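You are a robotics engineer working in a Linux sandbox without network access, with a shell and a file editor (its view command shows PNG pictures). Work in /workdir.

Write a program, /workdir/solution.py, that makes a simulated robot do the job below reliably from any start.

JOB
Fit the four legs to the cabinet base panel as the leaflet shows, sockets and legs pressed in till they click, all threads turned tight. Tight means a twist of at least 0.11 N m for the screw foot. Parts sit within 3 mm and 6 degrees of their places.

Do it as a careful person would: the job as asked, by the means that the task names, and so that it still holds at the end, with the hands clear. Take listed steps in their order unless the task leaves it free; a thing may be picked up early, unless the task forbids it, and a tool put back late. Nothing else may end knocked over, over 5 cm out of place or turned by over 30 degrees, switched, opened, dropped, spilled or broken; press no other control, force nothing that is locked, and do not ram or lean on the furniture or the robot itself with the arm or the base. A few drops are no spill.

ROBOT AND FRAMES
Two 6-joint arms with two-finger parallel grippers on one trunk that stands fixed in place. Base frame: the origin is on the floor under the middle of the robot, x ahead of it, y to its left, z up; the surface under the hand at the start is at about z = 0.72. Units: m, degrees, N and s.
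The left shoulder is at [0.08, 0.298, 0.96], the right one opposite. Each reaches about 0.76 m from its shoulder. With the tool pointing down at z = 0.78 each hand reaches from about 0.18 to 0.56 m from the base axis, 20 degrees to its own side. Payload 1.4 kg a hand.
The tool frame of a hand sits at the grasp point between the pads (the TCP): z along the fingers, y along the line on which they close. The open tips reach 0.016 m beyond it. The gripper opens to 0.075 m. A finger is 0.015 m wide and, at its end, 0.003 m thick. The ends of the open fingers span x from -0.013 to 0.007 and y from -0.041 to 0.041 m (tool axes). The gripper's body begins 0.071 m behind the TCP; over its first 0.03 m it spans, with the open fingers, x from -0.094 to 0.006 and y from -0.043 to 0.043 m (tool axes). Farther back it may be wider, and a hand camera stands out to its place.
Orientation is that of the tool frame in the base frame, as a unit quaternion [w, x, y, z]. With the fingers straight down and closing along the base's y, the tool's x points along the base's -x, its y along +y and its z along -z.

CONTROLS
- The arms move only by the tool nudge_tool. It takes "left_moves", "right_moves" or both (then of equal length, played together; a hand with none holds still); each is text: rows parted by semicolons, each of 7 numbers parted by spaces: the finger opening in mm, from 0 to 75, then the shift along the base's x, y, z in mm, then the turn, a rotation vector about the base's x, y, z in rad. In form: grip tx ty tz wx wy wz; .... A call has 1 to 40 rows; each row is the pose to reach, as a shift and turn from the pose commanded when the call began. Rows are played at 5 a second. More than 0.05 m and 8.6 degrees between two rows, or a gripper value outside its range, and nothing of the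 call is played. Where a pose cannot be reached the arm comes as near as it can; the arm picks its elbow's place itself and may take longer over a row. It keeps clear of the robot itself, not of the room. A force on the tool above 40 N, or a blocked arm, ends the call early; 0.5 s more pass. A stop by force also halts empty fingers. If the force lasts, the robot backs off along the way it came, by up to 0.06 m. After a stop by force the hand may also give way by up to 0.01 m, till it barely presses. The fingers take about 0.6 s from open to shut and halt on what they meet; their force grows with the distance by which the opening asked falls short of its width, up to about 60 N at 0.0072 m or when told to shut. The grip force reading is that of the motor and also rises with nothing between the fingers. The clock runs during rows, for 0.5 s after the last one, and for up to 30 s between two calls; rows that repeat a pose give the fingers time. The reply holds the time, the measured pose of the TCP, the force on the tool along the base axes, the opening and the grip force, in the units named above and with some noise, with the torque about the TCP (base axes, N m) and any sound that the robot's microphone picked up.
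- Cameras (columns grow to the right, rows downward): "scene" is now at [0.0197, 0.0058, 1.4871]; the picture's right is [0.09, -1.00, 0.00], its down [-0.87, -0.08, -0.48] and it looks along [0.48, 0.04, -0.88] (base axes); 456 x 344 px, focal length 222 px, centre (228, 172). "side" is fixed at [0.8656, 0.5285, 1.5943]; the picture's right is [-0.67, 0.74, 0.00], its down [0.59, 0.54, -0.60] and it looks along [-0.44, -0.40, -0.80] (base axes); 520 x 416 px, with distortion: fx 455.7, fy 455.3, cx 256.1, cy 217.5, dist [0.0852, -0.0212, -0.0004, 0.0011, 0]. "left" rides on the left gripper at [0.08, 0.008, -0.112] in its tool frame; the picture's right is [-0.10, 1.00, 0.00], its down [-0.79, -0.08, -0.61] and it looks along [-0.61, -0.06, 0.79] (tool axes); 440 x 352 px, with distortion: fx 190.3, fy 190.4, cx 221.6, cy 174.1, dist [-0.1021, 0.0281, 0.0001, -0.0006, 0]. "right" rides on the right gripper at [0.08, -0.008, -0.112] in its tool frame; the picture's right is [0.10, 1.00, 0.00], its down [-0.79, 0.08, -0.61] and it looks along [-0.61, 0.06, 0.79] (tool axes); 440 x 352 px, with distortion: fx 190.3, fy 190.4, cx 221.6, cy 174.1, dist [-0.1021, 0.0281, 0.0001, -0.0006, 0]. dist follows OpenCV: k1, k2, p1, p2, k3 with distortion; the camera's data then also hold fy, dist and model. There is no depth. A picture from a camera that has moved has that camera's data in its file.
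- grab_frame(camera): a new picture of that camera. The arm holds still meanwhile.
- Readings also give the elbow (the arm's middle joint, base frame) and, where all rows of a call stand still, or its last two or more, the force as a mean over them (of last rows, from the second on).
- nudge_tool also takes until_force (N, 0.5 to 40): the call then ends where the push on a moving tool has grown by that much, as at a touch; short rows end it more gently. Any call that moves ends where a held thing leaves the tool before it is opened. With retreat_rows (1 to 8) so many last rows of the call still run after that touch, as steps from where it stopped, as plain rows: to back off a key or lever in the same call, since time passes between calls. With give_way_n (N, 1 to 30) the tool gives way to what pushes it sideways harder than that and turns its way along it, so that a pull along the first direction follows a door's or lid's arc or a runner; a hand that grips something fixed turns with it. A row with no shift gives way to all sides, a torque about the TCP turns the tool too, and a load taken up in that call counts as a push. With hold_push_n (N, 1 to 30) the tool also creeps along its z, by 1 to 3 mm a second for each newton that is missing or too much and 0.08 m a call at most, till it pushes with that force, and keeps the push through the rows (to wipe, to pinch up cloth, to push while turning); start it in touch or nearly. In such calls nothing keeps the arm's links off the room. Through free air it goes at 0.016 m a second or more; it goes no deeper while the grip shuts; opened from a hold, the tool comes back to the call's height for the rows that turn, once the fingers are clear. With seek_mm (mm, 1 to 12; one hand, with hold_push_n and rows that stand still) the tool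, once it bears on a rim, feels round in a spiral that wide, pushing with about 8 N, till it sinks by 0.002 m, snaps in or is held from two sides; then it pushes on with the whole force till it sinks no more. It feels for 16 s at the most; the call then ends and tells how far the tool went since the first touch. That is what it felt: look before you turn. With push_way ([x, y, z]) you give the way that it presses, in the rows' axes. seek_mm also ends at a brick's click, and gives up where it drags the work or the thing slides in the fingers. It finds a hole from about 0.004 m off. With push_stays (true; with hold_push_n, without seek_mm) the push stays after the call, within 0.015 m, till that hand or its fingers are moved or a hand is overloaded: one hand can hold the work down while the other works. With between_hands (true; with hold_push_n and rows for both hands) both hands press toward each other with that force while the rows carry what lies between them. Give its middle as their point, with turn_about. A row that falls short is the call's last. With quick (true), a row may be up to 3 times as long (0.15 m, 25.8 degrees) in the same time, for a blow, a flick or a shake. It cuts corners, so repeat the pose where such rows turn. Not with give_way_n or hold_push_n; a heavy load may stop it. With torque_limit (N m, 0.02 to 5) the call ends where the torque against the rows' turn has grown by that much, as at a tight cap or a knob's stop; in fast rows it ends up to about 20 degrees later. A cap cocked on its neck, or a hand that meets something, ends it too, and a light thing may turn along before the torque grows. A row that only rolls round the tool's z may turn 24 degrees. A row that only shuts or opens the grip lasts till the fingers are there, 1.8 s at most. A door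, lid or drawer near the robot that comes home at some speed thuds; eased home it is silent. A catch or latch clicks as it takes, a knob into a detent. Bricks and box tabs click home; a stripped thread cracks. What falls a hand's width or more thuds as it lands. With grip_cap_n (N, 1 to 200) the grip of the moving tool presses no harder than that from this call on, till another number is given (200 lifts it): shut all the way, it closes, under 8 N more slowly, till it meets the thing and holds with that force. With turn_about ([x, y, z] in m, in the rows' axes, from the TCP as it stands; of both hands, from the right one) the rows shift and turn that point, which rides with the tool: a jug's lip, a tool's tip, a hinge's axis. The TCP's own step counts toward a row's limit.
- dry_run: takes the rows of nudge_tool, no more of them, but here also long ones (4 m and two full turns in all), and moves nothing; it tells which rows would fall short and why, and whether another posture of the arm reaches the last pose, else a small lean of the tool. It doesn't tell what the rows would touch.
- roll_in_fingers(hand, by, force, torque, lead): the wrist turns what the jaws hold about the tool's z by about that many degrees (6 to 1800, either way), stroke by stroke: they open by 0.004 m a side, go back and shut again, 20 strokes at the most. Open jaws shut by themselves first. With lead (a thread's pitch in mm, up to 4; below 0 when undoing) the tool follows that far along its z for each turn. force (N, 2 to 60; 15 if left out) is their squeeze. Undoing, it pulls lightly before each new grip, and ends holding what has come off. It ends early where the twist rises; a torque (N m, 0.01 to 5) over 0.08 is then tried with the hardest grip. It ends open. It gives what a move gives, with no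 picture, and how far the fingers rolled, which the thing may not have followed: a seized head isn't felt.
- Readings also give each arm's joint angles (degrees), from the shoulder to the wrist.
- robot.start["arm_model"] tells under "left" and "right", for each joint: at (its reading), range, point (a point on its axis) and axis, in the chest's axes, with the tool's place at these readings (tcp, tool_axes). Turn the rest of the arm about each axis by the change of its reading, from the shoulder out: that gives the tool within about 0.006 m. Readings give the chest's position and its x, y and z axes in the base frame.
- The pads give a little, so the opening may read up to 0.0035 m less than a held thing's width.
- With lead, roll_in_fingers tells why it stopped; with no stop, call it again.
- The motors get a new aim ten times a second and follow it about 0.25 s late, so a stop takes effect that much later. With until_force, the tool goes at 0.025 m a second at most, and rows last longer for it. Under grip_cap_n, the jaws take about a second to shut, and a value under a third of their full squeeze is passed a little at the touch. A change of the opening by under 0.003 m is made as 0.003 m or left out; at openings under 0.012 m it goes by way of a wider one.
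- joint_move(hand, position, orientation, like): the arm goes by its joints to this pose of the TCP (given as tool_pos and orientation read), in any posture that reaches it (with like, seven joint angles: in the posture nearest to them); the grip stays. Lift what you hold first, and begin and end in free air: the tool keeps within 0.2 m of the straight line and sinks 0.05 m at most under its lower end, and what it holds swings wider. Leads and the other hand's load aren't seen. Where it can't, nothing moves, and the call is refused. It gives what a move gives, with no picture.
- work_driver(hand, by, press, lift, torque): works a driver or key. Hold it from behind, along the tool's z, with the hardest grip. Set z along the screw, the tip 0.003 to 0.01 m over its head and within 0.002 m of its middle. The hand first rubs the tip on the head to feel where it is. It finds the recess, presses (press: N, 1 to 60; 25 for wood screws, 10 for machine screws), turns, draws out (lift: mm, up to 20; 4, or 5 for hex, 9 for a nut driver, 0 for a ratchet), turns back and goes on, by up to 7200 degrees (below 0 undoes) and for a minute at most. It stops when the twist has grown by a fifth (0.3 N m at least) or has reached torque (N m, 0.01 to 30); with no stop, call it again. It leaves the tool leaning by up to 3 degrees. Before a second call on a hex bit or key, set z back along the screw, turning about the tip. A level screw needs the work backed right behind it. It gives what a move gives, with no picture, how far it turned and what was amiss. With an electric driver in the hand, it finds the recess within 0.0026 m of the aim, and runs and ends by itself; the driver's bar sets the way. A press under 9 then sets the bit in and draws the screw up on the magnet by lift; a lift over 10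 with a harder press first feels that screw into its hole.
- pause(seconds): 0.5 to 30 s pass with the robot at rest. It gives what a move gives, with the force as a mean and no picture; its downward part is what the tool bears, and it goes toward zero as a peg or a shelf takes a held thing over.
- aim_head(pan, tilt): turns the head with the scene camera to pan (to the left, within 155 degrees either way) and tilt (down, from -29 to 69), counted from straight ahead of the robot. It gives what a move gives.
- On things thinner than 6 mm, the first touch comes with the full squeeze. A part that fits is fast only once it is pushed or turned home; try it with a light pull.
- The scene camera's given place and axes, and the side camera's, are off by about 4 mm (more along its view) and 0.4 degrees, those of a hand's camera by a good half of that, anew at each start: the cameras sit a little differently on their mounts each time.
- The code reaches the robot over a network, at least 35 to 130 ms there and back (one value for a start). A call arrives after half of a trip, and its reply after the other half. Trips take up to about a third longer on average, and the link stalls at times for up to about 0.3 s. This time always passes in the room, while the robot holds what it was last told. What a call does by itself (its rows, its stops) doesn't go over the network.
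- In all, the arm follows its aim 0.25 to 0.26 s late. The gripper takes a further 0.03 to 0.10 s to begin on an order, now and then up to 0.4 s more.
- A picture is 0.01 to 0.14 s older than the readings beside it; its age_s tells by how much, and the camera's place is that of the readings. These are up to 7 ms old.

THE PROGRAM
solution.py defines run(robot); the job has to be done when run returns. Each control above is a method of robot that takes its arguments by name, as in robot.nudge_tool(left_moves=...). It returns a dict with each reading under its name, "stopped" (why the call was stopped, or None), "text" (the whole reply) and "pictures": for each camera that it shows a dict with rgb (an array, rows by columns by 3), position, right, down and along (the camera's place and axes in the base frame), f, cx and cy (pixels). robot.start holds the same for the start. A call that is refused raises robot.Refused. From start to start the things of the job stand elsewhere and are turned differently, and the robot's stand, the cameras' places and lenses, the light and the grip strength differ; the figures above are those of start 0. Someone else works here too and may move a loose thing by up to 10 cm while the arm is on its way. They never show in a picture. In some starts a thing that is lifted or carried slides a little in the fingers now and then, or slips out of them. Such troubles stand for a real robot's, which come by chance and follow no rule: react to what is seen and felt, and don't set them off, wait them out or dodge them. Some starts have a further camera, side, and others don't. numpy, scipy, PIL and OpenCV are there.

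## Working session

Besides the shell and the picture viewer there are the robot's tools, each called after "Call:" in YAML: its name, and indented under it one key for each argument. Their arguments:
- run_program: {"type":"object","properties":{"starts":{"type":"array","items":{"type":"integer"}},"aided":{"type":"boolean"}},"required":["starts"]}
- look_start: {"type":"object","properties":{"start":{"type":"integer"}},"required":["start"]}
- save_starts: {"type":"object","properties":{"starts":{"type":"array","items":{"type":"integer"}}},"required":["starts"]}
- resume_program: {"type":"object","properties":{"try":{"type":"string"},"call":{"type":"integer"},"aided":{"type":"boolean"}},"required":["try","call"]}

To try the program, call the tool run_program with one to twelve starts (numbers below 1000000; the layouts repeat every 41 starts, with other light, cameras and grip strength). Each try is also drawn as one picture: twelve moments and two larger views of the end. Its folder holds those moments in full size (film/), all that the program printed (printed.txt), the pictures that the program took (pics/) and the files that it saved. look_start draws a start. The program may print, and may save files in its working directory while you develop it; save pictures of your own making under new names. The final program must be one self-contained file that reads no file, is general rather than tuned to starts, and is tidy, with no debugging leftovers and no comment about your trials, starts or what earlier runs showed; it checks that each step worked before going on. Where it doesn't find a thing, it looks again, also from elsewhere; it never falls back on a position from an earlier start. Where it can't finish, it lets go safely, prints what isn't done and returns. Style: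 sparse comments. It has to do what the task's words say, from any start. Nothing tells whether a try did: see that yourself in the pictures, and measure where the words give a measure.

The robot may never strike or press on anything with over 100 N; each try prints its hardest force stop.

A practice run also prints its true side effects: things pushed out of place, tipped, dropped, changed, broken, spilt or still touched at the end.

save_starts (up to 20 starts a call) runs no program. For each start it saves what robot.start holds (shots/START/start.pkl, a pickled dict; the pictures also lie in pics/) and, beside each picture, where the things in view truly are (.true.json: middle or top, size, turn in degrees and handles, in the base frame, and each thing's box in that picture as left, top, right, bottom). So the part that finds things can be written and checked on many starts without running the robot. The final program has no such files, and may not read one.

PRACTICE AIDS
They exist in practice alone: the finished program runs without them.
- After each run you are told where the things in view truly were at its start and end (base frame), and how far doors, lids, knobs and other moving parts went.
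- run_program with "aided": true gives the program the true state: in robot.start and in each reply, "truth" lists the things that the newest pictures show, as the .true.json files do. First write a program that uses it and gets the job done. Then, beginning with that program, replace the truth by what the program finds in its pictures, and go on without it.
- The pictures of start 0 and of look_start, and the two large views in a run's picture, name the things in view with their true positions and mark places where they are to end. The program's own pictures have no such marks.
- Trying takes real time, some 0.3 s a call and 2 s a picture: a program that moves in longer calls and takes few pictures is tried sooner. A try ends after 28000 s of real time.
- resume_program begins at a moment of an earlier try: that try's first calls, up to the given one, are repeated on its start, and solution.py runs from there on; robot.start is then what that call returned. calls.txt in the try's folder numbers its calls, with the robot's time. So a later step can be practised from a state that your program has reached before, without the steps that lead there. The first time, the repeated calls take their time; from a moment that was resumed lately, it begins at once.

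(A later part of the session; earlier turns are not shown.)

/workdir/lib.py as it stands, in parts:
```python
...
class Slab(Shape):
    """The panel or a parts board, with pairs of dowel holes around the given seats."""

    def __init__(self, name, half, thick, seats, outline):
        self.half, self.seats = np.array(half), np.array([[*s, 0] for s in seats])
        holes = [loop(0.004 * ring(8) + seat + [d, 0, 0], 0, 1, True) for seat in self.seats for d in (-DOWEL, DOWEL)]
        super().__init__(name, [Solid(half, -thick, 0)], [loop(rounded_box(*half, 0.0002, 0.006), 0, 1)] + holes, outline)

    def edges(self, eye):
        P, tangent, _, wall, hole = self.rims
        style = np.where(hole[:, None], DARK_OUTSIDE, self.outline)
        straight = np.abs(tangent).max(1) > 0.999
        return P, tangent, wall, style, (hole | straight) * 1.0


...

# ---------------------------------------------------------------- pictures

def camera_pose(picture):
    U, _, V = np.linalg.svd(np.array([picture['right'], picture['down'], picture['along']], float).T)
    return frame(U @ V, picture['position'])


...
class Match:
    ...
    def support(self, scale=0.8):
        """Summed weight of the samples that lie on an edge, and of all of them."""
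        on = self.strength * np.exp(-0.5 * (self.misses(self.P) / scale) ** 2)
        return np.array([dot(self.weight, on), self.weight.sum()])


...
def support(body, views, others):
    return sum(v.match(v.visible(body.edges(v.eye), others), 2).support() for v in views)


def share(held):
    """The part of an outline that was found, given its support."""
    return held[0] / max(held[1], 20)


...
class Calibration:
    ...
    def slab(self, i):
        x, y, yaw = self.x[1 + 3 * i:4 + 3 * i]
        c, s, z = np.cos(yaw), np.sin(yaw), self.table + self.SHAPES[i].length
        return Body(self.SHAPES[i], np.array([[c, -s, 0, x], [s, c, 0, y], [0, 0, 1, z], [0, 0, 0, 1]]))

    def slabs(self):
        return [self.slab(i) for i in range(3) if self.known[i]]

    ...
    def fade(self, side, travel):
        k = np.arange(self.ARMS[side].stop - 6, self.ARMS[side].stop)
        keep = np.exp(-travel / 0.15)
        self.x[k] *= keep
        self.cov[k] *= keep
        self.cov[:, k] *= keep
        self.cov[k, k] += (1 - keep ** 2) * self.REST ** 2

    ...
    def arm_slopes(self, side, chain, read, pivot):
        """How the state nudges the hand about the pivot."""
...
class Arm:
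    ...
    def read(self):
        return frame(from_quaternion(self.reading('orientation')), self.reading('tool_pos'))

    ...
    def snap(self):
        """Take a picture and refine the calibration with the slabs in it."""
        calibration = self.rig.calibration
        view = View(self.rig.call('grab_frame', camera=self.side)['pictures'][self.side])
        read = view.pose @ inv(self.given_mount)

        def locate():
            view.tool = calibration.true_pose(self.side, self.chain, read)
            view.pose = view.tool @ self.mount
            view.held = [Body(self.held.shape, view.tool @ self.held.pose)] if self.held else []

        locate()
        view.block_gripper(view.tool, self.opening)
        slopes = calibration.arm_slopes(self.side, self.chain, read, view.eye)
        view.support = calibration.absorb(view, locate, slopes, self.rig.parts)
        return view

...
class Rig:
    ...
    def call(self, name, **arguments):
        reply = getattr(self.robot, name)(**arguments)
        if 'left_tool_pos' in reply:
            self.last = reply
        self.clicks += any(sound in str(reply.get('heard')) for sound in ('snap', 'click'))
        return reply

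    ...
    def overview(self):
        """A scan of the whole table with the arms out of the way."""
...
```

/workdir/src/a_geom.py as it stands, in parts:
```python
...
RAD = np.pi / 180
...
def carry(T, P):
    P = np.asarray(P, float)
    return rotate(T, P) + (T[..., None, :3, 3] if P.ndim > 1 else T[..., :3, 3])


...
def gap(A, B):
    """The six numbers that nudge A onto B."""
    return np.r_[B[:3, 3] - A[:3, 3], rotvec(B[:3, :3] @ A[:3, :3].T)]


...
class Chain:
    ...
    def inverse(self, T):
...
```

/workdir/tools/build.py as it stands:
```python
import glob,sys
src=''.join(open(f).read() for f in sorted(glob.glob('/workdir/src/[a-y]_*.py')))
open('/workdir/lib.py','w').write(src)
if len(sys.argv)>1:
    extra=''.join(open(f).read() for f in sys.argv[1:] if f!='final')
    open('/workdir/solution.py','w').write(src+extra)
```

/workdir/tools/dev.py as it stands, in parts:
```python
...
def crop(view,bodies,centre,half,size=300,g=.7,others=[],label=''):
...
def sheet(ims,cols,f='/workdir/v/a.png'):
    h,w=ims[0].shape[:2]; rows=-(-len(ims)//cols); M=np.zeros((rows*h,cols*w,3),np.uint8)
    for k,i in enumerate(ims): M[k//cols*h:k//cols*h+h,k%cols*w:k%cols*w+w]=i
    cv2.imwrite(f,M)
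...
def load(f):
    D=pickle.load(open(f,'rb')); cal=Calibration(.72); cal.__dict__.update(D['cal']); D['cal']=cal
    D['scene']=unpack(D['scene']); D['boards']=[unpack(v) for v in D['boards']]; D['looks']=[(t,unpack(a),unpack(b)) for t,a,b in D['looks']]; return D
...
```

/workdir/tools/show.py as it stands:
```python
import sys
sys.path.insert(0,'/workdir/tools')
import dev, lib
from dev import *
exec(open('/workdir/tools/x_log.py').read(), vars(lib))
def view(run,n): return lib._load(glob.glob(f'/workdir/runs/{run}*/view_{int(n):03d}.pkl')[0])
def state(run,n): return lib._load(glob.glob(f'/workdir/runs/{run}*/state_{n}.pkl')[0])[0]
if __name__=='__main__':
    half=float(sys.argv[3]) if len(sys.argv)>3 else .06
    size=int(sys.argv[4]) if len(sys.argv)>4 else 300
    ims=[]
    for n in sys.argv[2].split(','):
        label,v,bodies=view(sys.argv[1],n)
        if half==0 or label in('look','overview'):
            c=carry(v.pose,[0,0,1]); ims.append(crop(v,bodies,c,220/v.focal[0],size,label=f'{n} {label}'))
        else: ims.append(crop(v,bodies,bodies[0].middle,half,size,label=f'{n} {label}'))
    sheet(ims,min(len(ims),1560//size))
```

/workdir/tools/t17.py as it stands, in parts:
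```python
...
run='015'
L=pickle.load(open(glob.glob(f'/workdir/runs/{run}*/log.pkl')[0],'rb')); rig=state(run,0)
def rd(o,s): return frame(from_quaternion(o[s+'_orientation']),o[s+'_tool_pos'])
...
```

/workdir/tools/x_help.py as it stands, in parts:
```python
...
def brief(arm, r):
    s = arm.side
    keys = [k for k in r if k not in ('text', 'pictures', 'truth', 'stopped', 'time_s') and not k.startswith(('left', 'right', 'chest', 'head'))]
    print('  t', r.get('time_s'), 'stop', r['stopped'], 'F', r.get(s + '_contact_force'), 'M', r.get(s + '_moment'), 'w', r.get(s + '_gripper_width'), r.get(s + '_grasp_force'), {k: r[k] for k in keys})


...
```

```bash
cd /workdir; cat > tools/brief.sh <<'E'
#!/bin/bash
# brief.sh run [max lines]
grep -E "inspect|PLAN|SETBACK|places|END|passed its limit|thud" /workdir/runs/$1/dev.txt | sed -E 's/ cpu [0-9.]+//; s/None None/-/; s/Setback//' | cut -c1-150 | head -${2:-70}
E
chmod +x tools/brief.sh; tools/brief.sh 018_start55 45; echo; tools/brief.sh 018_start75 40
```

```text
8 18s places 1 llsff 0:0.98/77 1:0.84/125
13 30s places 2 lsff 0:0.90/161 1:0.94/80 2:0.81/138
17 36s inspect [0.407, -0.205, 0.743] socket[0.414, -0.205, 0.74]/25 0.79 TRUE[ 0.3 -1.1 -0.9] tilt 26 est 25.3
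22 56s inspect [0.386, 0.145, 0.743] socket[0.395, 0.142, 0.74]/0 0.77 TRUE[-1.8 -0.1 -0.2] tilt 0 est 0.0
27 75s inspect [0.324, -0.56, 0.743] -
32 90s inspect [0.671, 0.154, 0.743] -
38 105s inspect [0.319, -0.562, 0.743] -
43 121s inspect [0.676, 0.148, 0.743] -
47 133s inspect [0.28, 0.53, 0.743] -
51 142s inspect [0.236, 0.359, 0.743] -
57 158s inspect [0.342, 0.128, 0.743] -
63 172s inspect [0.674, -0.195, 0.743] -
67 184s places 0  0:0.95/193 1:0.95/25 2:0.97/30
71 188s places 0  0:0.94/145 2:0.98/80
78 204s places 0  0:0.98/206 1:0.94/33 2:0.92/45
85 225s places 0  0:0.98/201 1:0.70/14
91 237s places 1 llsff 0:0.98/171 1:0.79/122
96 249s places 2 lsff 0:0.90/160 1:0.94/80 2:0.81/139
100 255s inspect [0.41, -0.21, 0.742] socket[0.415, -0.208, 0.739]/25 0.83 TRUE[ 0.  -1.  -0.3] tilt 26 est 25.1
105 274s inspect [0.396, 0.141, 0.742] socket[0.396, 0.14, 0.739]/0 0.88 TRUE[-1.9 -0.2 -0. ] tilt 0 est 0.0
110 292s inspect [0.319, -0.563, 0.742] -
117 315s inspect [0.676, 0.147, 0.742] leg[0.713, 0.13, 0.739]/90 0.53 TRUE[-146.8  205.1   28.6] tilt 0 est 90.0
117 315s PLAN left socket[0.554, 0.159, 0.756]/0 -> 2 socket[0.617, 0.016, 0.747]/0 cost 2.48 pitch 45 tool tilts [45, 45]
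138 348s PLAN right socket[0.558, -0.36, 0.755]/0 -> 0 socket[0.607, -0.244, 0.747]/0 cost 1.03 pitch 20 tool tilts [20, 20]
169 397s PLAN left socket[0.396, 0.14, 0.739]/0 -> 3 socket[0.496, 0.022, 0.747]/0 cost 0.47 pitch -10 tool tilts [10, 10]
203 444s PLAN right socket[0.415, -0.208, 0.739]/25 -> 1 socket[0.484, -0.239, 0.747]/0 cost 0.26 pitch -5 tool tilts [22, 5]
240 496s PLAN left leg[0.569, 0.335, 0.768]/0 -> 2 leg[0.62, 0.016, 0.786]/0 cost 2.11 pitch 45 tool tilts [45, 45]
262 532s PLAN left leg[0.49, 0.341, 0.768]/0 -> 3 leg[0.496, 0.022, 0.786]/0 cost 0.49 pitch 20 tool tilts [20, 20]
285 568s PLAN right leg[0.557, -0.536, 0.768]/0 -> 1 leg[0.484, -0.238, 0.786]/0 cost 0.65 pitch 25 tool tilts [25, 25]
308 607s SETBACK ('no leg can be brought to its place')
315 621s inspect [0.324, -0.565, 0.743] -
322 646s inspect [0.676, 0.146, 0.743] -
326 655s inspect [0.281, 0.534, 0.743] -
332 669s inspect [0.324, -0.565, 0.743] -
339 690s inspect [0.676, 0.141, 0.743] -
345 705s inspect [0.281, 0.535, 0.743] -
350 719s inspect [0.674, -0.201, 0.743] -
355 735s inspect [0.241, 0.356, 0.743] -
361 753s inspect [0.415, 0.529, 0.743] -
365 760s inspect [0.35, 0.531, 0.743] -
369 772s inspect [0.507, 0.529, 0.743] -
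374 787s places 0  0:0.79/434 1:0.91/147 2:0.89/58
381 801s places 1 ff 0:0.84/242 1:0.98/124
386 812s places 2 ff 0:0.82/270 1:0.95/86 2:0.97/139
390 820s inspect [0.324, -0.565, 0.743] -

8 18s places 1 llsff 0:0.97/126 1:0.81/129
13 28s places 2 llff 0:0.98/105 2:0.92/131
18 41s inspect [0.351, 0.084, 0.743] socket[0.348, 0.084, 0.742]/27 0.81 TRUE[-2.  -0.3  0.4] tilt 28 est 27.2
23 58s inspect [0.419, -0.292, 0.757] socket[0.41, -0.288, 0.758]/0 0.79 TRUE[ 1.1 -1.3  0.4] tilt 0 est 0.0
27 70s inspect [0.499, -0.649, 0.743] socket[0.464, -0.64, 0.745]/47 0.62 TRUE[ 3.6 -0.7 -0.4] tilt 48 est 47.5
27 70s PLAN left socket[0.497, 0.106, 0.757]/0 -> 2 socket[0.532, -0.033, 0.749]/0 cost 1.25 pitch 35 tool tilts [35, 35]
66 132s PLAN right socket[0.348, 0.084, 0.743]/27 -> 0 socket[0.538, -0.293, 0.749]/0 cost 0.30 pitch 10 tool tilts [23, 10]
92 177s PLAN right socket[0.464, -0.64, 0.745]/47 -> 3 socket[0.408, -0.036, 0.749]/0 cost 2.61 pitch 55 tool tilts [11, 55]
119 213s PLAN right socket[0.409, -0.289, 0.759]/0 -> 1 socket[0.413, -0.296, 0.749]/0 cost 0.00 pitch 0 tool tilts [0, 0]
139 240s PLAN left leg[0.498, 0.283, 0.769]/0 -> 2 leg[0.537, -0.032, 0.787]/0 cost 1.20 pitch 30 tool tilts [30, 30]
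187 312s PLAN right leg[0.495, -0.581, 0.769]/0 -> 0 leg[0.539, -0.294, 0.788]/0 cost 0.40 pitch 20 tool tilts [20, 20]
210 348s PLAN left leg[0.418, 0.283, 0.77]/0 -> 3 leg[0.412, -0.034, 0.788]/0 cost 0.16 pitch -5 tool tilts [5, 5]
234 383s PLAN right leg[0.414, -0.582, 0.77]/0 -> 1 leg[0.415, -0.295, 0.788]/0 cost 0.00 pitch 0 tool tilts [0, 0]
237 392s SETBACK ('the leg is not where it was seen')
243 403s inspect [0.689, -0.445, 0.744] -
249 423s inspect [0.495, -0.65, 0.744] leg[0.538, -0.649, 0.738]/90 0.79 TRUE[-1.8 -0.7 -0.2] tilt 90 est 90.0
249 423s SETBACK ('no leg can be brought to its place')
255 437s inspect [0.689, -0.446, 0.744] -
261 456s inspect [0.495, -0.65, 0.744] leg[0.538, -0.65, 0.738]/90 0.75 TRUE[-1.6 -0.6  0. ] tilt 90 est 90.0
261 456s SETBACK ('no leg can be brought to its place')
267 471s inspect [0.689, -0.446, 0.744] -
273 490s inspect [0.495, -0.651, 0.744] leg[0.538, -0.65, 0.738]/90 0.74 TRUE[-1.3 -0.5 -0.3] tilt 90 est 90.0
273 490s SETBACK ('no leg can be brought to its place')
279 504s inspect [0.689, -0.446, 0.744] -
283 516s inspect [0.589, -0.423, 0.744] -
289 536s inspect [0.495, -0.651, 0.744] leg[0.539, -0.65, 0.737]/90 0.71 TRUE[-2.5 -0.7  0.6] tilt 90 est 90.0
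289 536s SETBACK ('no leg can be brought to its place')
295 552s inspect [0.689, -0.446, 0.744] -
301 571s inspect [0.495, -0.651, 0.744] leg[0.538, -0.65, 0.738]/90 0.74 TRUE[-1.8 -0.5 -0.2] tilt 90 est 90.0
301 571s SETBACK ('no leg can be brought to its place')
307 587s inspect [0.689, -0.446, 0.744] -
313 605s inspect [0.496, -0.651, 0.744] leg[0.538, -0.65, 0.738]/90 0.76 TRUE[-1.5 -0.6 -0. ] tilt 90 est 90.0
313 605s SETBACK ('no leg can be brought to its place')
314 613s END real 791
```

```bash
cd /workdir; tools/brief.sh 018_start70 300 | grep -v "places\| -$" | cut -c1-130; echo; tools/brief.sh 018_start76 300| grep -v "places\| -$" | cut -c1-130
```

```text
24 59s inspect [0.424, 0.107, 0.742] socket[0.424, 0.102, 0.744]/48 0.79 TRUE[-0.8  1.2 -0.7] tilt 48 est 47.8
35 108s inspect [0.466, -0.609, 0.742] leg[0.458, -0.666, 0.735]/90 0.64 TRUE[ 5.8 28.4  1.4] tilt 90 est 90.0
49 161s inspect [0.492, -0.546, 0.765] leg[0.47, -0.554, 0.765]/5 0.65 TRUE[ 0.8 22.5  3.5] tilt 0 est 4.8
123 329s inspect [0.447, -0.287, 0.742] socket[0.449, -0.286, 0.743]/33 0.72 TRUE[-1.7  1.   3.3] tilt 34 est 33.1
128 348s inspect [0.415, 0.101, 0.742] socket[0.42, 0.101, 0.744]/48 0.78 TRUE[-0.8  1.  -0.7] tilt 48 est 47.8
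157 428s inspect [0.465, -0.447, 0.765] foot[0.465, -0.457, 0.765]/176 0.73 TRUE[  0.7  11.6 -21.1] tilt 0 est 175.8
178 484s inspect [0.453, -0.616, 0.742] leg[0.457, -0.66, 0.737]/90 0.49 TRUE[-2.1 21.3 -0.7] tilt 90 est 90.0
238 642s inspect [0.362, -0.561, 0.742] foot[0.364, -0.573, 0.735]/0 0.77 TRUE[ 2.6 17.1  1.3] tilt 0 est 0.0
266 718s inspect [0.652, -0.248, 0.742] leg[0.543, -0.302, 0.732]/90 0.41 TRUE[ -79.4 -231.4   34.9] tilt 0 est 90.0
266 718s PLAN left socket[0.42, 0.101, 0.743]/48 -> 2 socket[0.594, 0.028, 0.747]/0 cost 1.49 pitch 40 tool tilts [8, 40]
287 758s PLAN right socket[0.543, -0.353, 0.755]/0 -> 0 socket[0.594, -0.232, 0.747]/0 cost 0.75 pitch 20 tool tilts [20, 20]
315 800s PLAN left socket[0.55, 0.155, 0.755]/0 -> 3 socket[0.471, 0.028, 0.747]/0 cost 0.40 pitch 20 tool tilts [20, 20]
335 834s PLAN right socket[0.449, -0.286, 0.743]/33 -> 1 socket[0.47, -0.231, 0.747]/0 cost 0.27 pitch 15 tool tilts [18, 15]
361 874s PLAN left leg[0.552, 0.329, 0.767]/0 -> 2 leg[0.596, 0.025, 0.785]/0 cost 1.65 pitch 40 tool tilts [40, 40]
385 913s PLAN left leg[0.475, 0.329, 0.767]/3 -> 3 leg[0.473, 0.028, 0.785]/0 cost 0.33 pitch -10 tool tilts [9, 10]
408 949s SETBACK ('no leg can be brought to its place')
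422 995s inspect [0.716, -0.375, 0.742] leg[0.758, -0.385, 0.76]/29 0.43 TRUE[-295.3 -148.9    7. ] tilt 0 est 28.8
492 1149s inspect [0.365, -0.548, 0.741] foot[0.361, -0.571, 0.736]/5 0.78 TRUE[ 4.3 15.   0.9] tilt 0 est 4.9
510 1196s inspect [0.462, -0.448, 0.764] foot[0.464, -0.455, 0.762]/180 0.74 TRUE[  0.2   8.6 -18.2] tilt 0 est 180.0
522 1228s inspect [0.716, -0.376, 0.742] leg[0.755, -0.385, 0.761]/29 0.45 TRUE[-292.5 -149.     5.3] tilt 0 est 29.0
522 1228s PLAN left leg[0.472, 0.335, 0.767]/0 -> 1 leg[0.469, -0.231, 0.785]/0 cost 3.27 pitch 55 tool tilts [55, 55]
525 1242s SETBACK ('the leg is not where it was seen')
601 1418s inspect [0.365, -0.553, 0.741] foot[0.363, -0.57, 0.738]/0 0.90 TRUE[ 2.5 14.3 -1.8] tilt 0 est 0.0
617 1460s inspect [0.716, -0.376, 0.741] leg[0.754, -0.386, 0.762]/30 0.44 TRUE[-291.6 -147.9    4.7] tilt 0 est 29.7
625 1476s inspect [0.462, -0.448, 0.764] foot[0.464, -0.456, 0.762]/180 0.67 TRUE[ -0.4   9.9 -18.7] tilt 0 est 180.0
625 1476s PLAN left leg[0.473, 0.335, 0.767]/0 -> 1 leg[0.469, -0.231, 0.785]/0 cost 3.27 pitch 55 tool tilts [55, 55]
628 1488s SETBACK ('the leg is not where it was seen')
666 1591s inspect [0.365, -0.534, 0.741] leg[0.407, -0.535, 0.738]/90 0.48 TRUE[56.6  1.3 28.2] tilt 0 est 90.0
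666 1591s PLAN right foot[0.363, -0.57, 0.738]/0 -> None foot[0.32, 0.1, 0.736]/0 cost 0.00 pitch 0 tool tilts [0, 0]
693 1643s inspect [0.32, 0.1, 0.742] foot[0.321, 0.091, 0.737]/0 0.90 TRUE[-1.  -0.4 -0.6] tilt 0 est 0.0
693 1643s SETBACK ('no leg can be brought to its place')
759 1821s inspect [0.308, 0.087, 0.742] foot[0.322, 0.091, 0.737]/0 0.91 TRUE[-0.4  0.2  0. ] tilt 0 est 0.0
800 1940s inspect [0.709, -0.374, 0.742] leg[0.751, -0.385, 0.763]/31 0.44 TRUE[-287.7 -149.3    3.2] tilt 0 est 30.7
808 1961s inspect [0.462, -0.448, 0.765] foot[0.463, -0.455, 0.763]/180 0.70 TRUE[ -0.3   8.9 -19.7] tilt 0 est 180.0
886 2174s inspect [0.654, -0.246, 0.742] leg[0.706, -0.251, 0.766]/155 0.41 TRUE[-110.4  279.4   19.4] tilt 0 est 154.9
886 2174s SETBACK ('no leg can be brought to its place')
963 2378s inspect [0.308, 0.087, 0.742] foot[0.322, 0.091, 0.737]/0 0.89 TRUE[-0.3  0.3 -0.2] tilt 0 est 0.0
963 2378s PLAN right leg[0.463, -0.534, 0.767]/0 -> 0 leg[0.594, -0.232, 0.785]/0 cost 0.47 pitch 20 tool tilts [20, 20]
990 2418s PLAN left leg[0.473, 0.335, 0.767]/0 -> 1 leg[0.47, -0.231, 0.786]/0 cost 3.28 pitch 55 tool tilts [55, 55]
993 2427s SETBACK ('the leg is not where it was seen')
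1053 2583s inspect [0.308, 0.087, 0.742] foot[0.322, 0.091, 0.737]/0 0.90 TRUE[-0.3  0.2 -0.1] tilt 0 est 0.0
1066 2609s inspect [0.462, -0.448, 0.765] foot[0.463, -0.455, 0.765]/180 0.76 TRUE[  0.2   9.5 -20.8] tilt 0 est 180.0
1066 2609s PLAN left leg[0.473, 0.335, 0.768]/0 -> 1 leg[0.47, -0.231, 0.786]/0 cost 3.28 pitch 55 tool tilts [55, 55]
1069 2618s SETBACK ('the leg is not where it was seen')
1070 2623s END real 2828

17 37s inspect [0.338, -0.143, 0.742] socket[0.347, -0.145, 0.739]/25 0.76 TRUE[-0.1  0.1 -0.7] tilt 26 est 25.4
22 58s inspect [0.316, 0.173, 0.742] socket[0.325, 0.169, 0.74]/0 0.89 TRUE[-0.   0.5 -0.7] tilt 0 est 0.0
28 83s inspect [0.628, 0.391, 0.742] leg[0.657, 0.401, 0.736]/90 0.69 TRUE[1.6 0.4 0.6] tilt 90 est 90.0
28 83s PLAN left socket[0.507, 0.208, 0.757]/0 -> 2 socket[0.554, 0.08, 0.748]/0 cost 1.01 pitch 30 tool tilts [30, 30]
47 116s PLAN right socket[0.507, -0.294, 0.756]/0 -> 0 socket[0.553, -0.18, 0.748]/0 cost 0.23 pitch 0 tool tilts [0, 0]
94 185s PLAN left socket[0.325, 0.169, 0.74]/0 -> 3 socket[0.431, 0.081, 0.748]/0 cost 0.00 pitch 0 tool tilts [0, 0]
117 222s PLAN right socket[0.347, -0.145, 0.739]/25 -> 1 socket[0.43, -0.179, 0.748]/0 cost 0.22 pitch -5 tool tilts [20, 5]
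143 260s PLAN left leg[0.657, 0.401, 0.736]/90 -> None leg[0.275, -0.05, 0.737]/90 cost 4.49 pitch 125 tool tilts [35, 35]
234 475s inspect [0.292, 0.584, 0.743] leg[0.25, 0.634, 0.742]/90 0.47 TRUE[ 177.9 -250.8   25.2] tilt 0 est 90.0
234 475s PLAN right leg[0.53, -0.469, 0.767]/0 -> 0 leg[0.553, -0.18, 0.786]/0 cost 0.38 pitch 15 tool tilts [15, 15]
260 518s PLAN left leg[0.428, 0.383, 0.768]/0 -> 3 leg[0.43, 0.081, 0.786]/0 cost 0.07 pitch -5 tool tilts [5, 5]
286 565s PLAN right leg[0.451, -0.48, 0.768]/0 -> 1 leg[0.43, -0.18, 0.786]/0 cost 0.00 pitch 0 tool tilts [0, 0]
311 609s SETBACK ('no leg can be brought to its place')
337 689s inspect [0.292, 0.584, 0.742] leg[0.303, 0.634, 0.742]/90 0.44 TRUE[ 127.9 -553.8   44.3] tilt 0 est 90.0
337 689s SETBACK ('no leg can be brought to its place')
362 767s inspect [0.595, 0.159, 0.742] leg[0.628, 0.129, 0.734]/90 0.43 TRUE[-197.6  -49.1   52.4] tilt 0 est 90.0
362 767s SETBACK ('no leg can be brought to its place')
384 831s inspect [0.255, -0.056, 0.742] leg[0.277, -0.053, 0.737]/90 0.65 TRUE[-0.5 -0.2 -0.4] tilt 90 est 90.0
384 831s PLAN right leg[0.277, -0.053, 0.737]/90 -> 2 leg[0.554, 0.08, 0.786]/0 cost 2.37 pitch 55 tool tilts [35, 55]
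408 869s PLAN left foot[0.508, 0.295, 0.744]/0 -> 2 foot[0.555, 0.08, 0.835]/0 cost 1.92 pitch -30 tool tilts [30, 30]
498 1046s PLAN right foot[0.519, -0.382, 0.744]/0 -> 0 foot[0.557, -0.177, 0.835]/0 cost 1.05 pitch -10 tool tilts [10, 10]
590 1228s PLAN left foot[0.429, 0.295, 0.744]/0 -> 3 foot[0.435, 0.084, 0.835]/0 cost 0.64 pitch -5 tool tilts [5, 5]
670 1376s PLAN right foot[0.441, -0.394, 0.744]/0 -> 1 foot[0.434, -0.176, 0.834]/0 cost 0.28 pitch 0 tool tilts [0, 0]
745 1529s END real 1678
```

```bash
cd /workdir; python3 tools/build.py; python3 tools/show.py 018_start55 4,25,27,36,38,117 0 500
```

```text
(no output)
```

View /workdir/v/a.png

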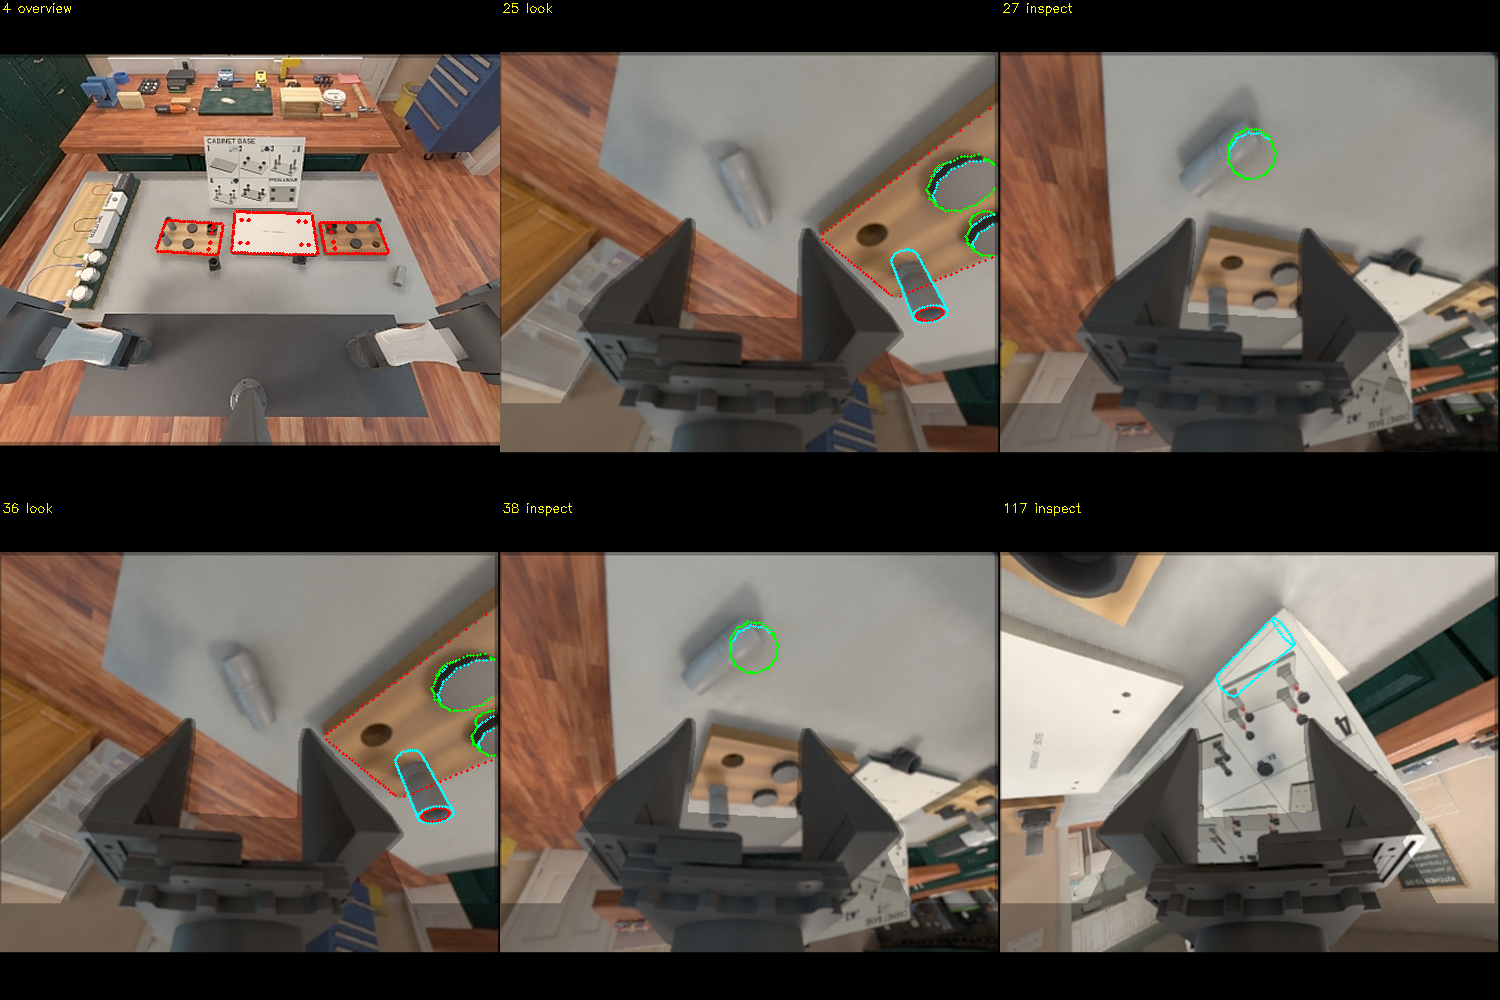

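```bash
cd /workdir; head -24 runs/018_start70/dev.txt | cut -c1-150; ls runs/018_start70/view_0[0-2]*|tr '\n' ' '; python3 tools/show.py 018_start70 4,6,8,11,13,16 0 500
```

```text
0 0s -- state 0 real 0
4 8s overview 0:0.96/251 1:0.83/166 2:0.83/166 missing ['socket', 'leg', 'foot']
8 19s places 1 llsff 0:0.96/105 1:0.79/131
13 30s   look 0:0.51/160 1:0.40/87 2:0.44/139
14 30s   look 0:0.42/162 1:0.49/87 2:0.60/136
15 30s   look 0:0.47/160 1:0.50/87 2:0.77/132
15 30s places 2 sf 0:0.47/160 1:0.50/87 2:0.77/132
17 34s   look 0:0.37/109 2:0.18/45
19 39s   look 0:0.77/113 2:0.44/117
19 39s inspect [0.456, -0.28, 0.742] None None
22 55s   look 0:0.93/217 1:0.95/94 2:0.33/106
24 59s inspect [0.424, 0.107, 0.742] socket[0.424, 0.102, 0.744]/48 0.79 TRUE[-0.8  1.2 -0.7] tilt 48 est 47.8
27 74s   look 2:0.05/93
29 77s   look 0:0.07/173 2:0.34/126
29 77s inspect [0.38, -0.546, 0.742] None None
31 88s   look 0:0.11/167 1:0.13/59 2:0.26/123
33 94s   look 2:0.41/48
35 108s   look 0:0.14/125 2:0.26/125
35 108s inspect [0.466, -0.609, 0.742] leg[0.458, -0.666, 0.735]/90 0.64 TRUE[ 5.8 28.4  1.4] tilt 90 est 90.0
37 112s   look 0:0.05/91 2:0.79/20
39 116s   look 0:0.00/14 2:0.63/63
39 116s inspect [0.671, -0.353, 0.742] None None
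41 127s   look 0:0.34/66 2:0.21/118
43 132s   look 0:0.26/113 2:0.02/64
runs/018_start70/view_004.pkl runs/018_start70/view_006.pkl runs/018_start70/view_008.pkl runs/018_start70/view_011.pkl runs/018_start70/view_013.pkl runs/018_start70/view_014.pkl runs/018_start70/view_015.pkl runs/018_start70/view_017.pkl runs/018_start70/view_019.pkl runs/018_start70/view_022.pkl runs/018_start70/view_024.pkl runs/018_start70/view_027.pkl runs/018_start70/view_029.pkl Traceback (most recent call last):
  File "/workdir/tools/show.py", line 13, in <module>
    label,v,bodies=view(sys.argv[1],n)
                   ~~~~^^^^^^^^^^^^^^^
  File "/workdir/tools/show.py", line 6, in view
    def view(run,n): return lib._load(glob.glob(f'/workdir/runs/{run}*/view_{int(n):03d}.pkl')[0])
                                      ~~~~~~~~~~~~~~~~~~~~~~~~~~~~~~~~~~~~~~~~~~~~~~~~~~~~~~~~^^^
IndexError: list index out of range
```

View /workdir/v/a.png

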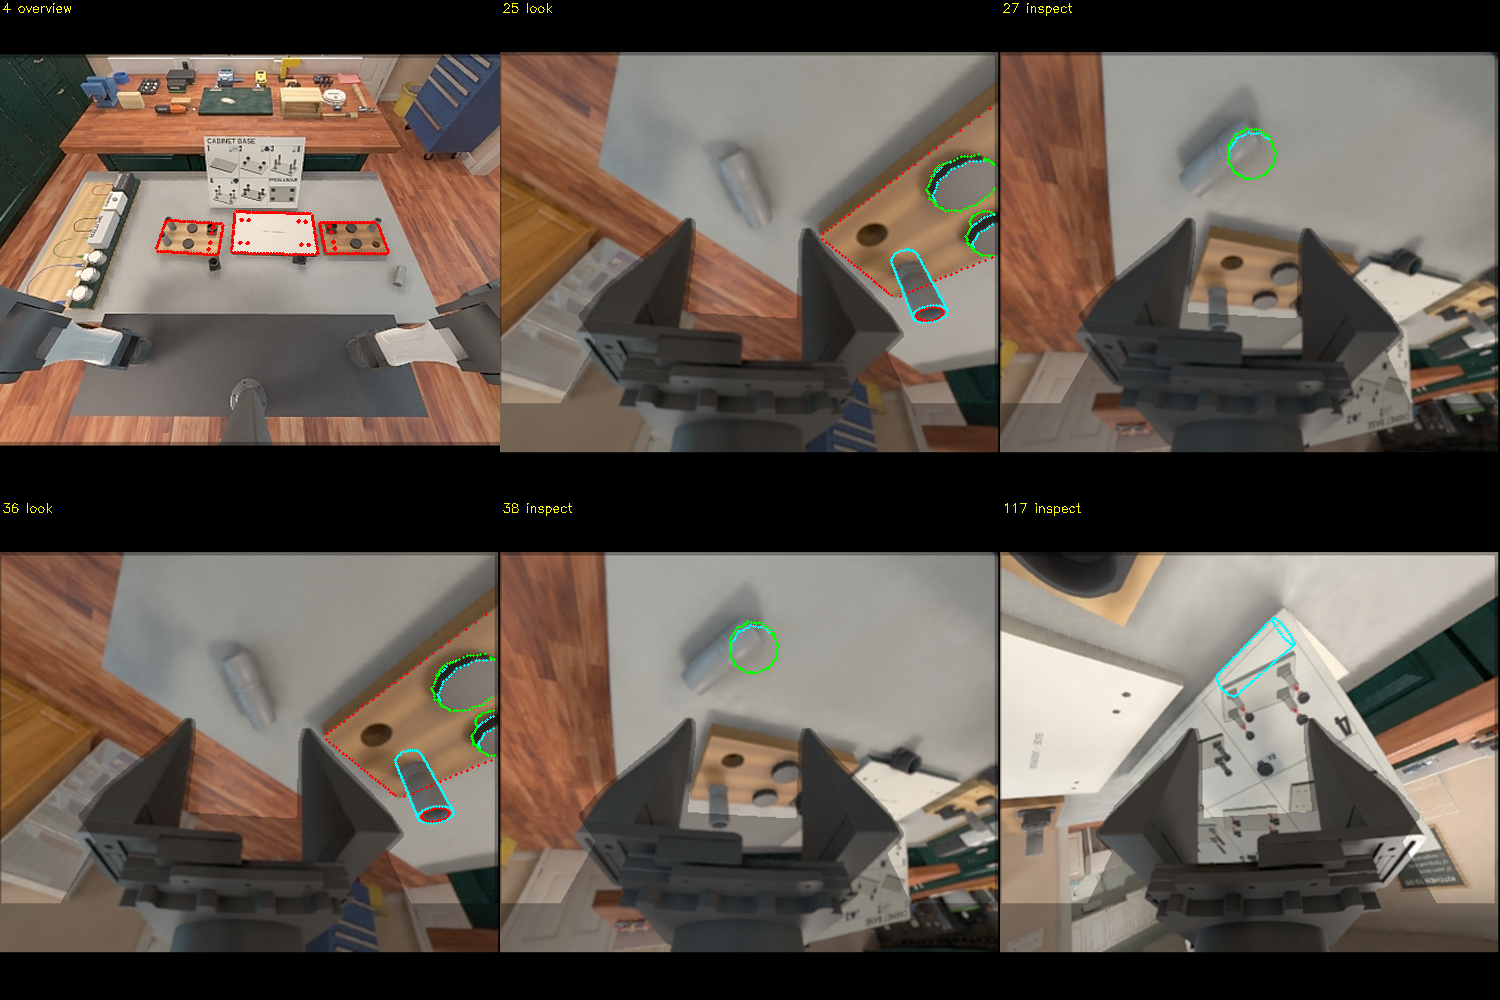

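```bash
cd /workdir; python3 tools/show.py 018_start70 11,13,15 0 520 && echo ok
```

```text
ok
```

View /workdir/v/a.png

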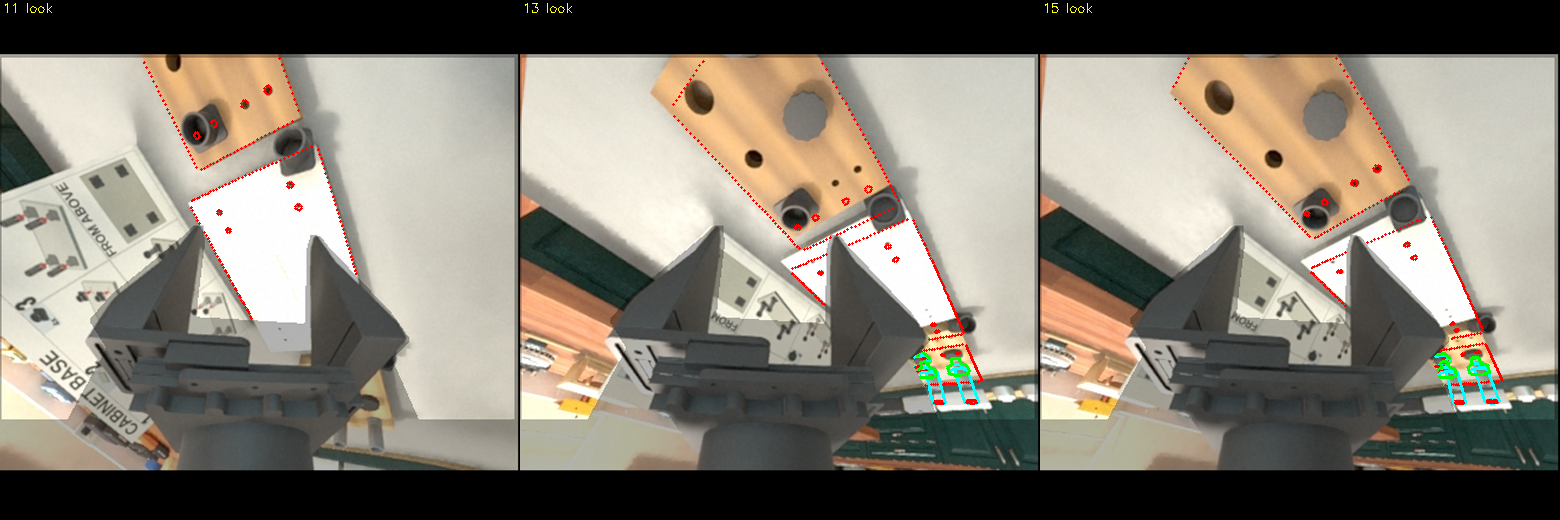

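```bash
cd /workdir; cat > tools/replay.py <<'E'
import sys; sys.path.insert(0,'/workdir/tools')
from show import *
import os
class Fake:
    def __init__(self, run):
        self.run=run; self.log=pickle.load(open(glob.glob(f'/workdir/runs/{run}*/log.pkl')[0],'rb')); self.i=0
    def grab_frame(self,camera):
        _,v,_=view(self.run,self.i)
        pose=self.pose
        return {'pictures':{camera:dict(rgb=v.rgb,f=v.focal[0],fy=v.focal[1],cx=v.centre[0],cy=v.centre[1],dist=v.dist,position=pose[:3,3],right=pose[:3,0],down=pose[:3,1],along=pose[:3,2])}}
def given_pose(run,i,cam):
    f=sorted(glob.glob(f'/workdir/runs/{run}*/pics/{i:03d}_{cam}.json'))
    return camera_pose(json.load(open(f[0]))) if f else None
def slab_error(rig,o):
    T=o.get('truth',[]); out=[]
    p=[t for t in T if 'panel' in t['name']]
    if not p: return ''
    for i in (1,2):
        b=rig.calibration.slab(i).middle-rig.calibration.slab(0).middle
        c=[np.array(t['centre'])-p[0]['centre'] for t in T if 'parts board' in t['name']]
        if c:
            d=min(np.linalg.norm((x-b)[:2]) for x in c)
            if d<.1: out.append(round(d*1000,1))
    return out
def replay(run,upto,first=0,verbose=True,hook=None):
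    rig=state(run,first); fake=rig.robot=Fake(run); res=[]
    for i in range(first+1,min(upto+1,len(fake.log))):
        n,k,o=fake.log[i]; fake.i=i
        if not isinstance(o,dict): continue
        if n=='grab_frame':
            if not glob.glob(f'/workdir/runs/{run}*/view_{i:03d}.pkl'): continue
            cam=k['camera']; t0=time.time()
            if cam=='scene':
                fake.pose=given_pose(run,i,cam)
                for a in rig.arms: a.parked=True
                v=rig.overview().view
            else:
                arm=rig.arms[cam=='right']; fake.pose=arm.read@arm.given_mount
                if hook: hook(rig,arm,i)
                x0,c0=rig.calibration.x.copy(),rig.calibration.cov.copy()
                v=arm.snap()
                d=rig.calibration.x-x0
                if verbose: print('maha',round(float(np.sqrt(d@np.linalg.pinv(c0,1e-12)@d)),1),end=' ')
            v.call=i; res.append(v)
            if verbose: print(i,cam,' '.join(f'{j}:{share(h):.2f}/{h[1]:.0f}' for j,h in v.support.items()),slab_error(rig,o),f'{time.time()-t0:.1f}s')
        elif 'left_tool_pos' in o:
            before=[a.read for a in rig.arms]; rig.last=o
            for a,b in zip(rig.arms,before):
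                m=gap(b,a.read)
                if f'{a.side}_moves' in k: rig.calibration.fade(a.side,np.linalg.norm(m[:3])+.15*np.linalg.norm(m[3:]))
    return rig,res
if __name__=='__main__':
    replay(sys.argv[1],int(sys.argv[2]))
E
ls runs/018_start70/pics | head -12; python3 tools/replay.py 018_start70 24
```

```text
000_left.json
000_left.png
000_right.json
000_right.png
000_scene.json
000_scene.png
000_side.json
000_side.png
005_scene.json
005_scene.png
008_left.json
008_left.pngTraceback (most recent call last):
  File "/workdir/tools/replay.py", line 53, in <module>
    replay(sys.argv[1],int(sys.argv[2]))
    ~~~~~~^^^^^^^^^^^^^^^^^^^^^^^^^^^^^^
  File "/workdir/tools/replay.py", line 36, in replay
    v=rig.overview().view
      ~~~~~~~~~~~~^^
  File "/workdir/lib.py", line 1222, in overview
    view = View(self.call('grab_frame', camera='scene')['pictures']['scene'])
                ~~~~~~~~~^^^^^^^^^^^^^^^^^^^^^^^^^^^^^^
  File "/workdir/lib.py", line 1170, in call
    reply = getattr(self.robot, name)(**arguments)
  File "/workdir/tools/replay.py", line 10, in grab_frame
    return {'pictures':{camera:dict(rgb=v.rgb,f=v.focal[0],fy=v.focal[1],cx=v.centre[0],cy=v.centre[1],dist=v.dist,position=pose[:3,3],right=pose[:3,0],down=pose[:3,1],along=pose[:3,2])}}
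                                                                                                                            ~~~~^^^^^^
TypeError: 'NoneType' object is not subscriptable
```

```bash
cd /workdir; python3 - <<'E'
p='tools/replay.py'; s=open(p).read()
s=s.replace("""    f=sorted(glob.glob(f'/workdir/runs/{run}*/pics/{i:03d}_{cam}.json'))
    return camera_pose(json.load(open(f[0]))) if f else None""","""    f=sorted(glob.glob(f'/workdir/runs/{run}*/pics/*_{cam}.json'))
    return camera_pose(json.load(open(f[1])))""")
open(p,'w').write(s)
E
python3 tools/replay.py 018_start70 24
```

```text
4 scene 0:0.96/251 1:0.83/166 2:0.83/166 [] 4.2s
maha 1.7 6 left 0:0.94/198 1:0.75/79 [np.float64(1.3)] 0.1s
maha 2.0 8 left 0:0.96/105 1:0.79/131 [np.float64(1.3)] 0.0s
maha 2.9 11 right 0:0.87/138 2:0.77/92 [np.float64(2.3)] 0.1s
maha 3.1 13 right 0:0.54/167 1:0.40/107 2:0.64/137 [np.float64(1.4)] 0.7s
maha 0.9 14 right 0:0.54/167 1:0.40/100 2:0.64/137 [np.float64(1.4)] 0.1s
maha 0.6 15 right 0:0.55/167 1:0.38/102 2:0.65/137 [np.float64(1.4)] 0.1s
maha 1.6 17 right 0:0.43/117 2:0.29/81 [np.float64(1.4)] 0.0s
maha 4.2 19 right 0:0.84/113 2:0.76/144 [np.float64(1.4)] 0.0s
maha 1.8 22 left 0:0.93/217 1:0.91/100 2:0.57/139 [np.float64(1.6)] 0.0s
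maha 1.1 24 left 0:0.96/103 1:0.79/113 [np.float64(1.7)] 0.0s
```

```bash
cd /workdir; cat > tools/t22.py <<'E'
from replay import *
import copy
rig,res=replay('018_start70',12,verbose=False)
fake=rig.robot; fake.i=13; arm=rig.arms[1]; fake.pose=arm.read@arm.given_mount
print(arm.chain.inverse(arm.read)/RAD, fake.log[10][2]['right_joint angles'])
cal=rig.calibration; x0,c0=cal.x.copy(),cal.cov.copy()
S=cal.arm_slopes('right',arm.chain,arm.read,(arm.pose@arm.mount)[:3,3])
print('pose sd',np.sqrt(np.diag(S@c0@S.T))*np.repeat([1000,1/RAD],3))
p0=arm.pose@arm.mount
v0=view('018_start70',13)[1]; v0.pose=p0
ims=[crop(v0,cal.slabs(),carry(p0,[0,0,1]),220/v0.focal[0],520)]
rng=np.random.default_rng(0); out=[]
for k in range(25):
    cal.x=rng.multivariate_normal(x0,c0,check_valid='ignore'); cal.cov=c0.copy()
    v=arm.snap(); d=cal.x-x0
    h=sum(v.support.values()); out.append((h[0]/h[1],float(np.sqrt(d@np.linalg.pinv(c0,1e-12)@d)),gap(p0,v.pose)*np.repeat([1000,1/RAD],3),v,cal.slabs()))
out.sort(key=lambda o:-o[0])
for o in out[::3]: print(round(o[0],2),round(o[1],1),o[2])
ims.append(crop(out[0][3],out[0][4],carry(p0,[0,0,1]),220/v0.focal[0],520)); sheet(ims,2)
E
cd tools; python3 t22.py
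```

```text
[-12.34  33.87  70.21  59.12   2.7  -59.63] [21.1, 22.4, 0.0, 89.5, 52.3, 108.1, -41.2]
pose sd [3.34 3.71 4.21 0.58 0.67 0.43]
0.54 9.0 [-1.56 -7.48  5.86  2.47  0.41 -0.17]
0.53 8.7 [ 0.73  2.94  7.66  1.23  0.61 -0.38]
0.53 8.6 [ 0.9   0.88  7.11  1.31 -0.35 -0.11]
0.52 8.9 [-3.08  3.43  9.09  1.18  0.35 -0.23]
0.48 9.5 [ -1.16 -10.54   5.19   1.31   0.1   -0.51]
0.46 9.0 [ 1.86  2.79  2.86  1.03 -0.67  0.05]
0.45 7.8 [ 1.86 -0.96  5.98 -0.23 -1.03  0.45]
0.44 9.0 [ 4.87 -3.82  5.73 -0.09 -0.68  0.08]
0.39 8.8 [ 1.71  0.04 -4.21  0.23 -0.15 -0.03]
```

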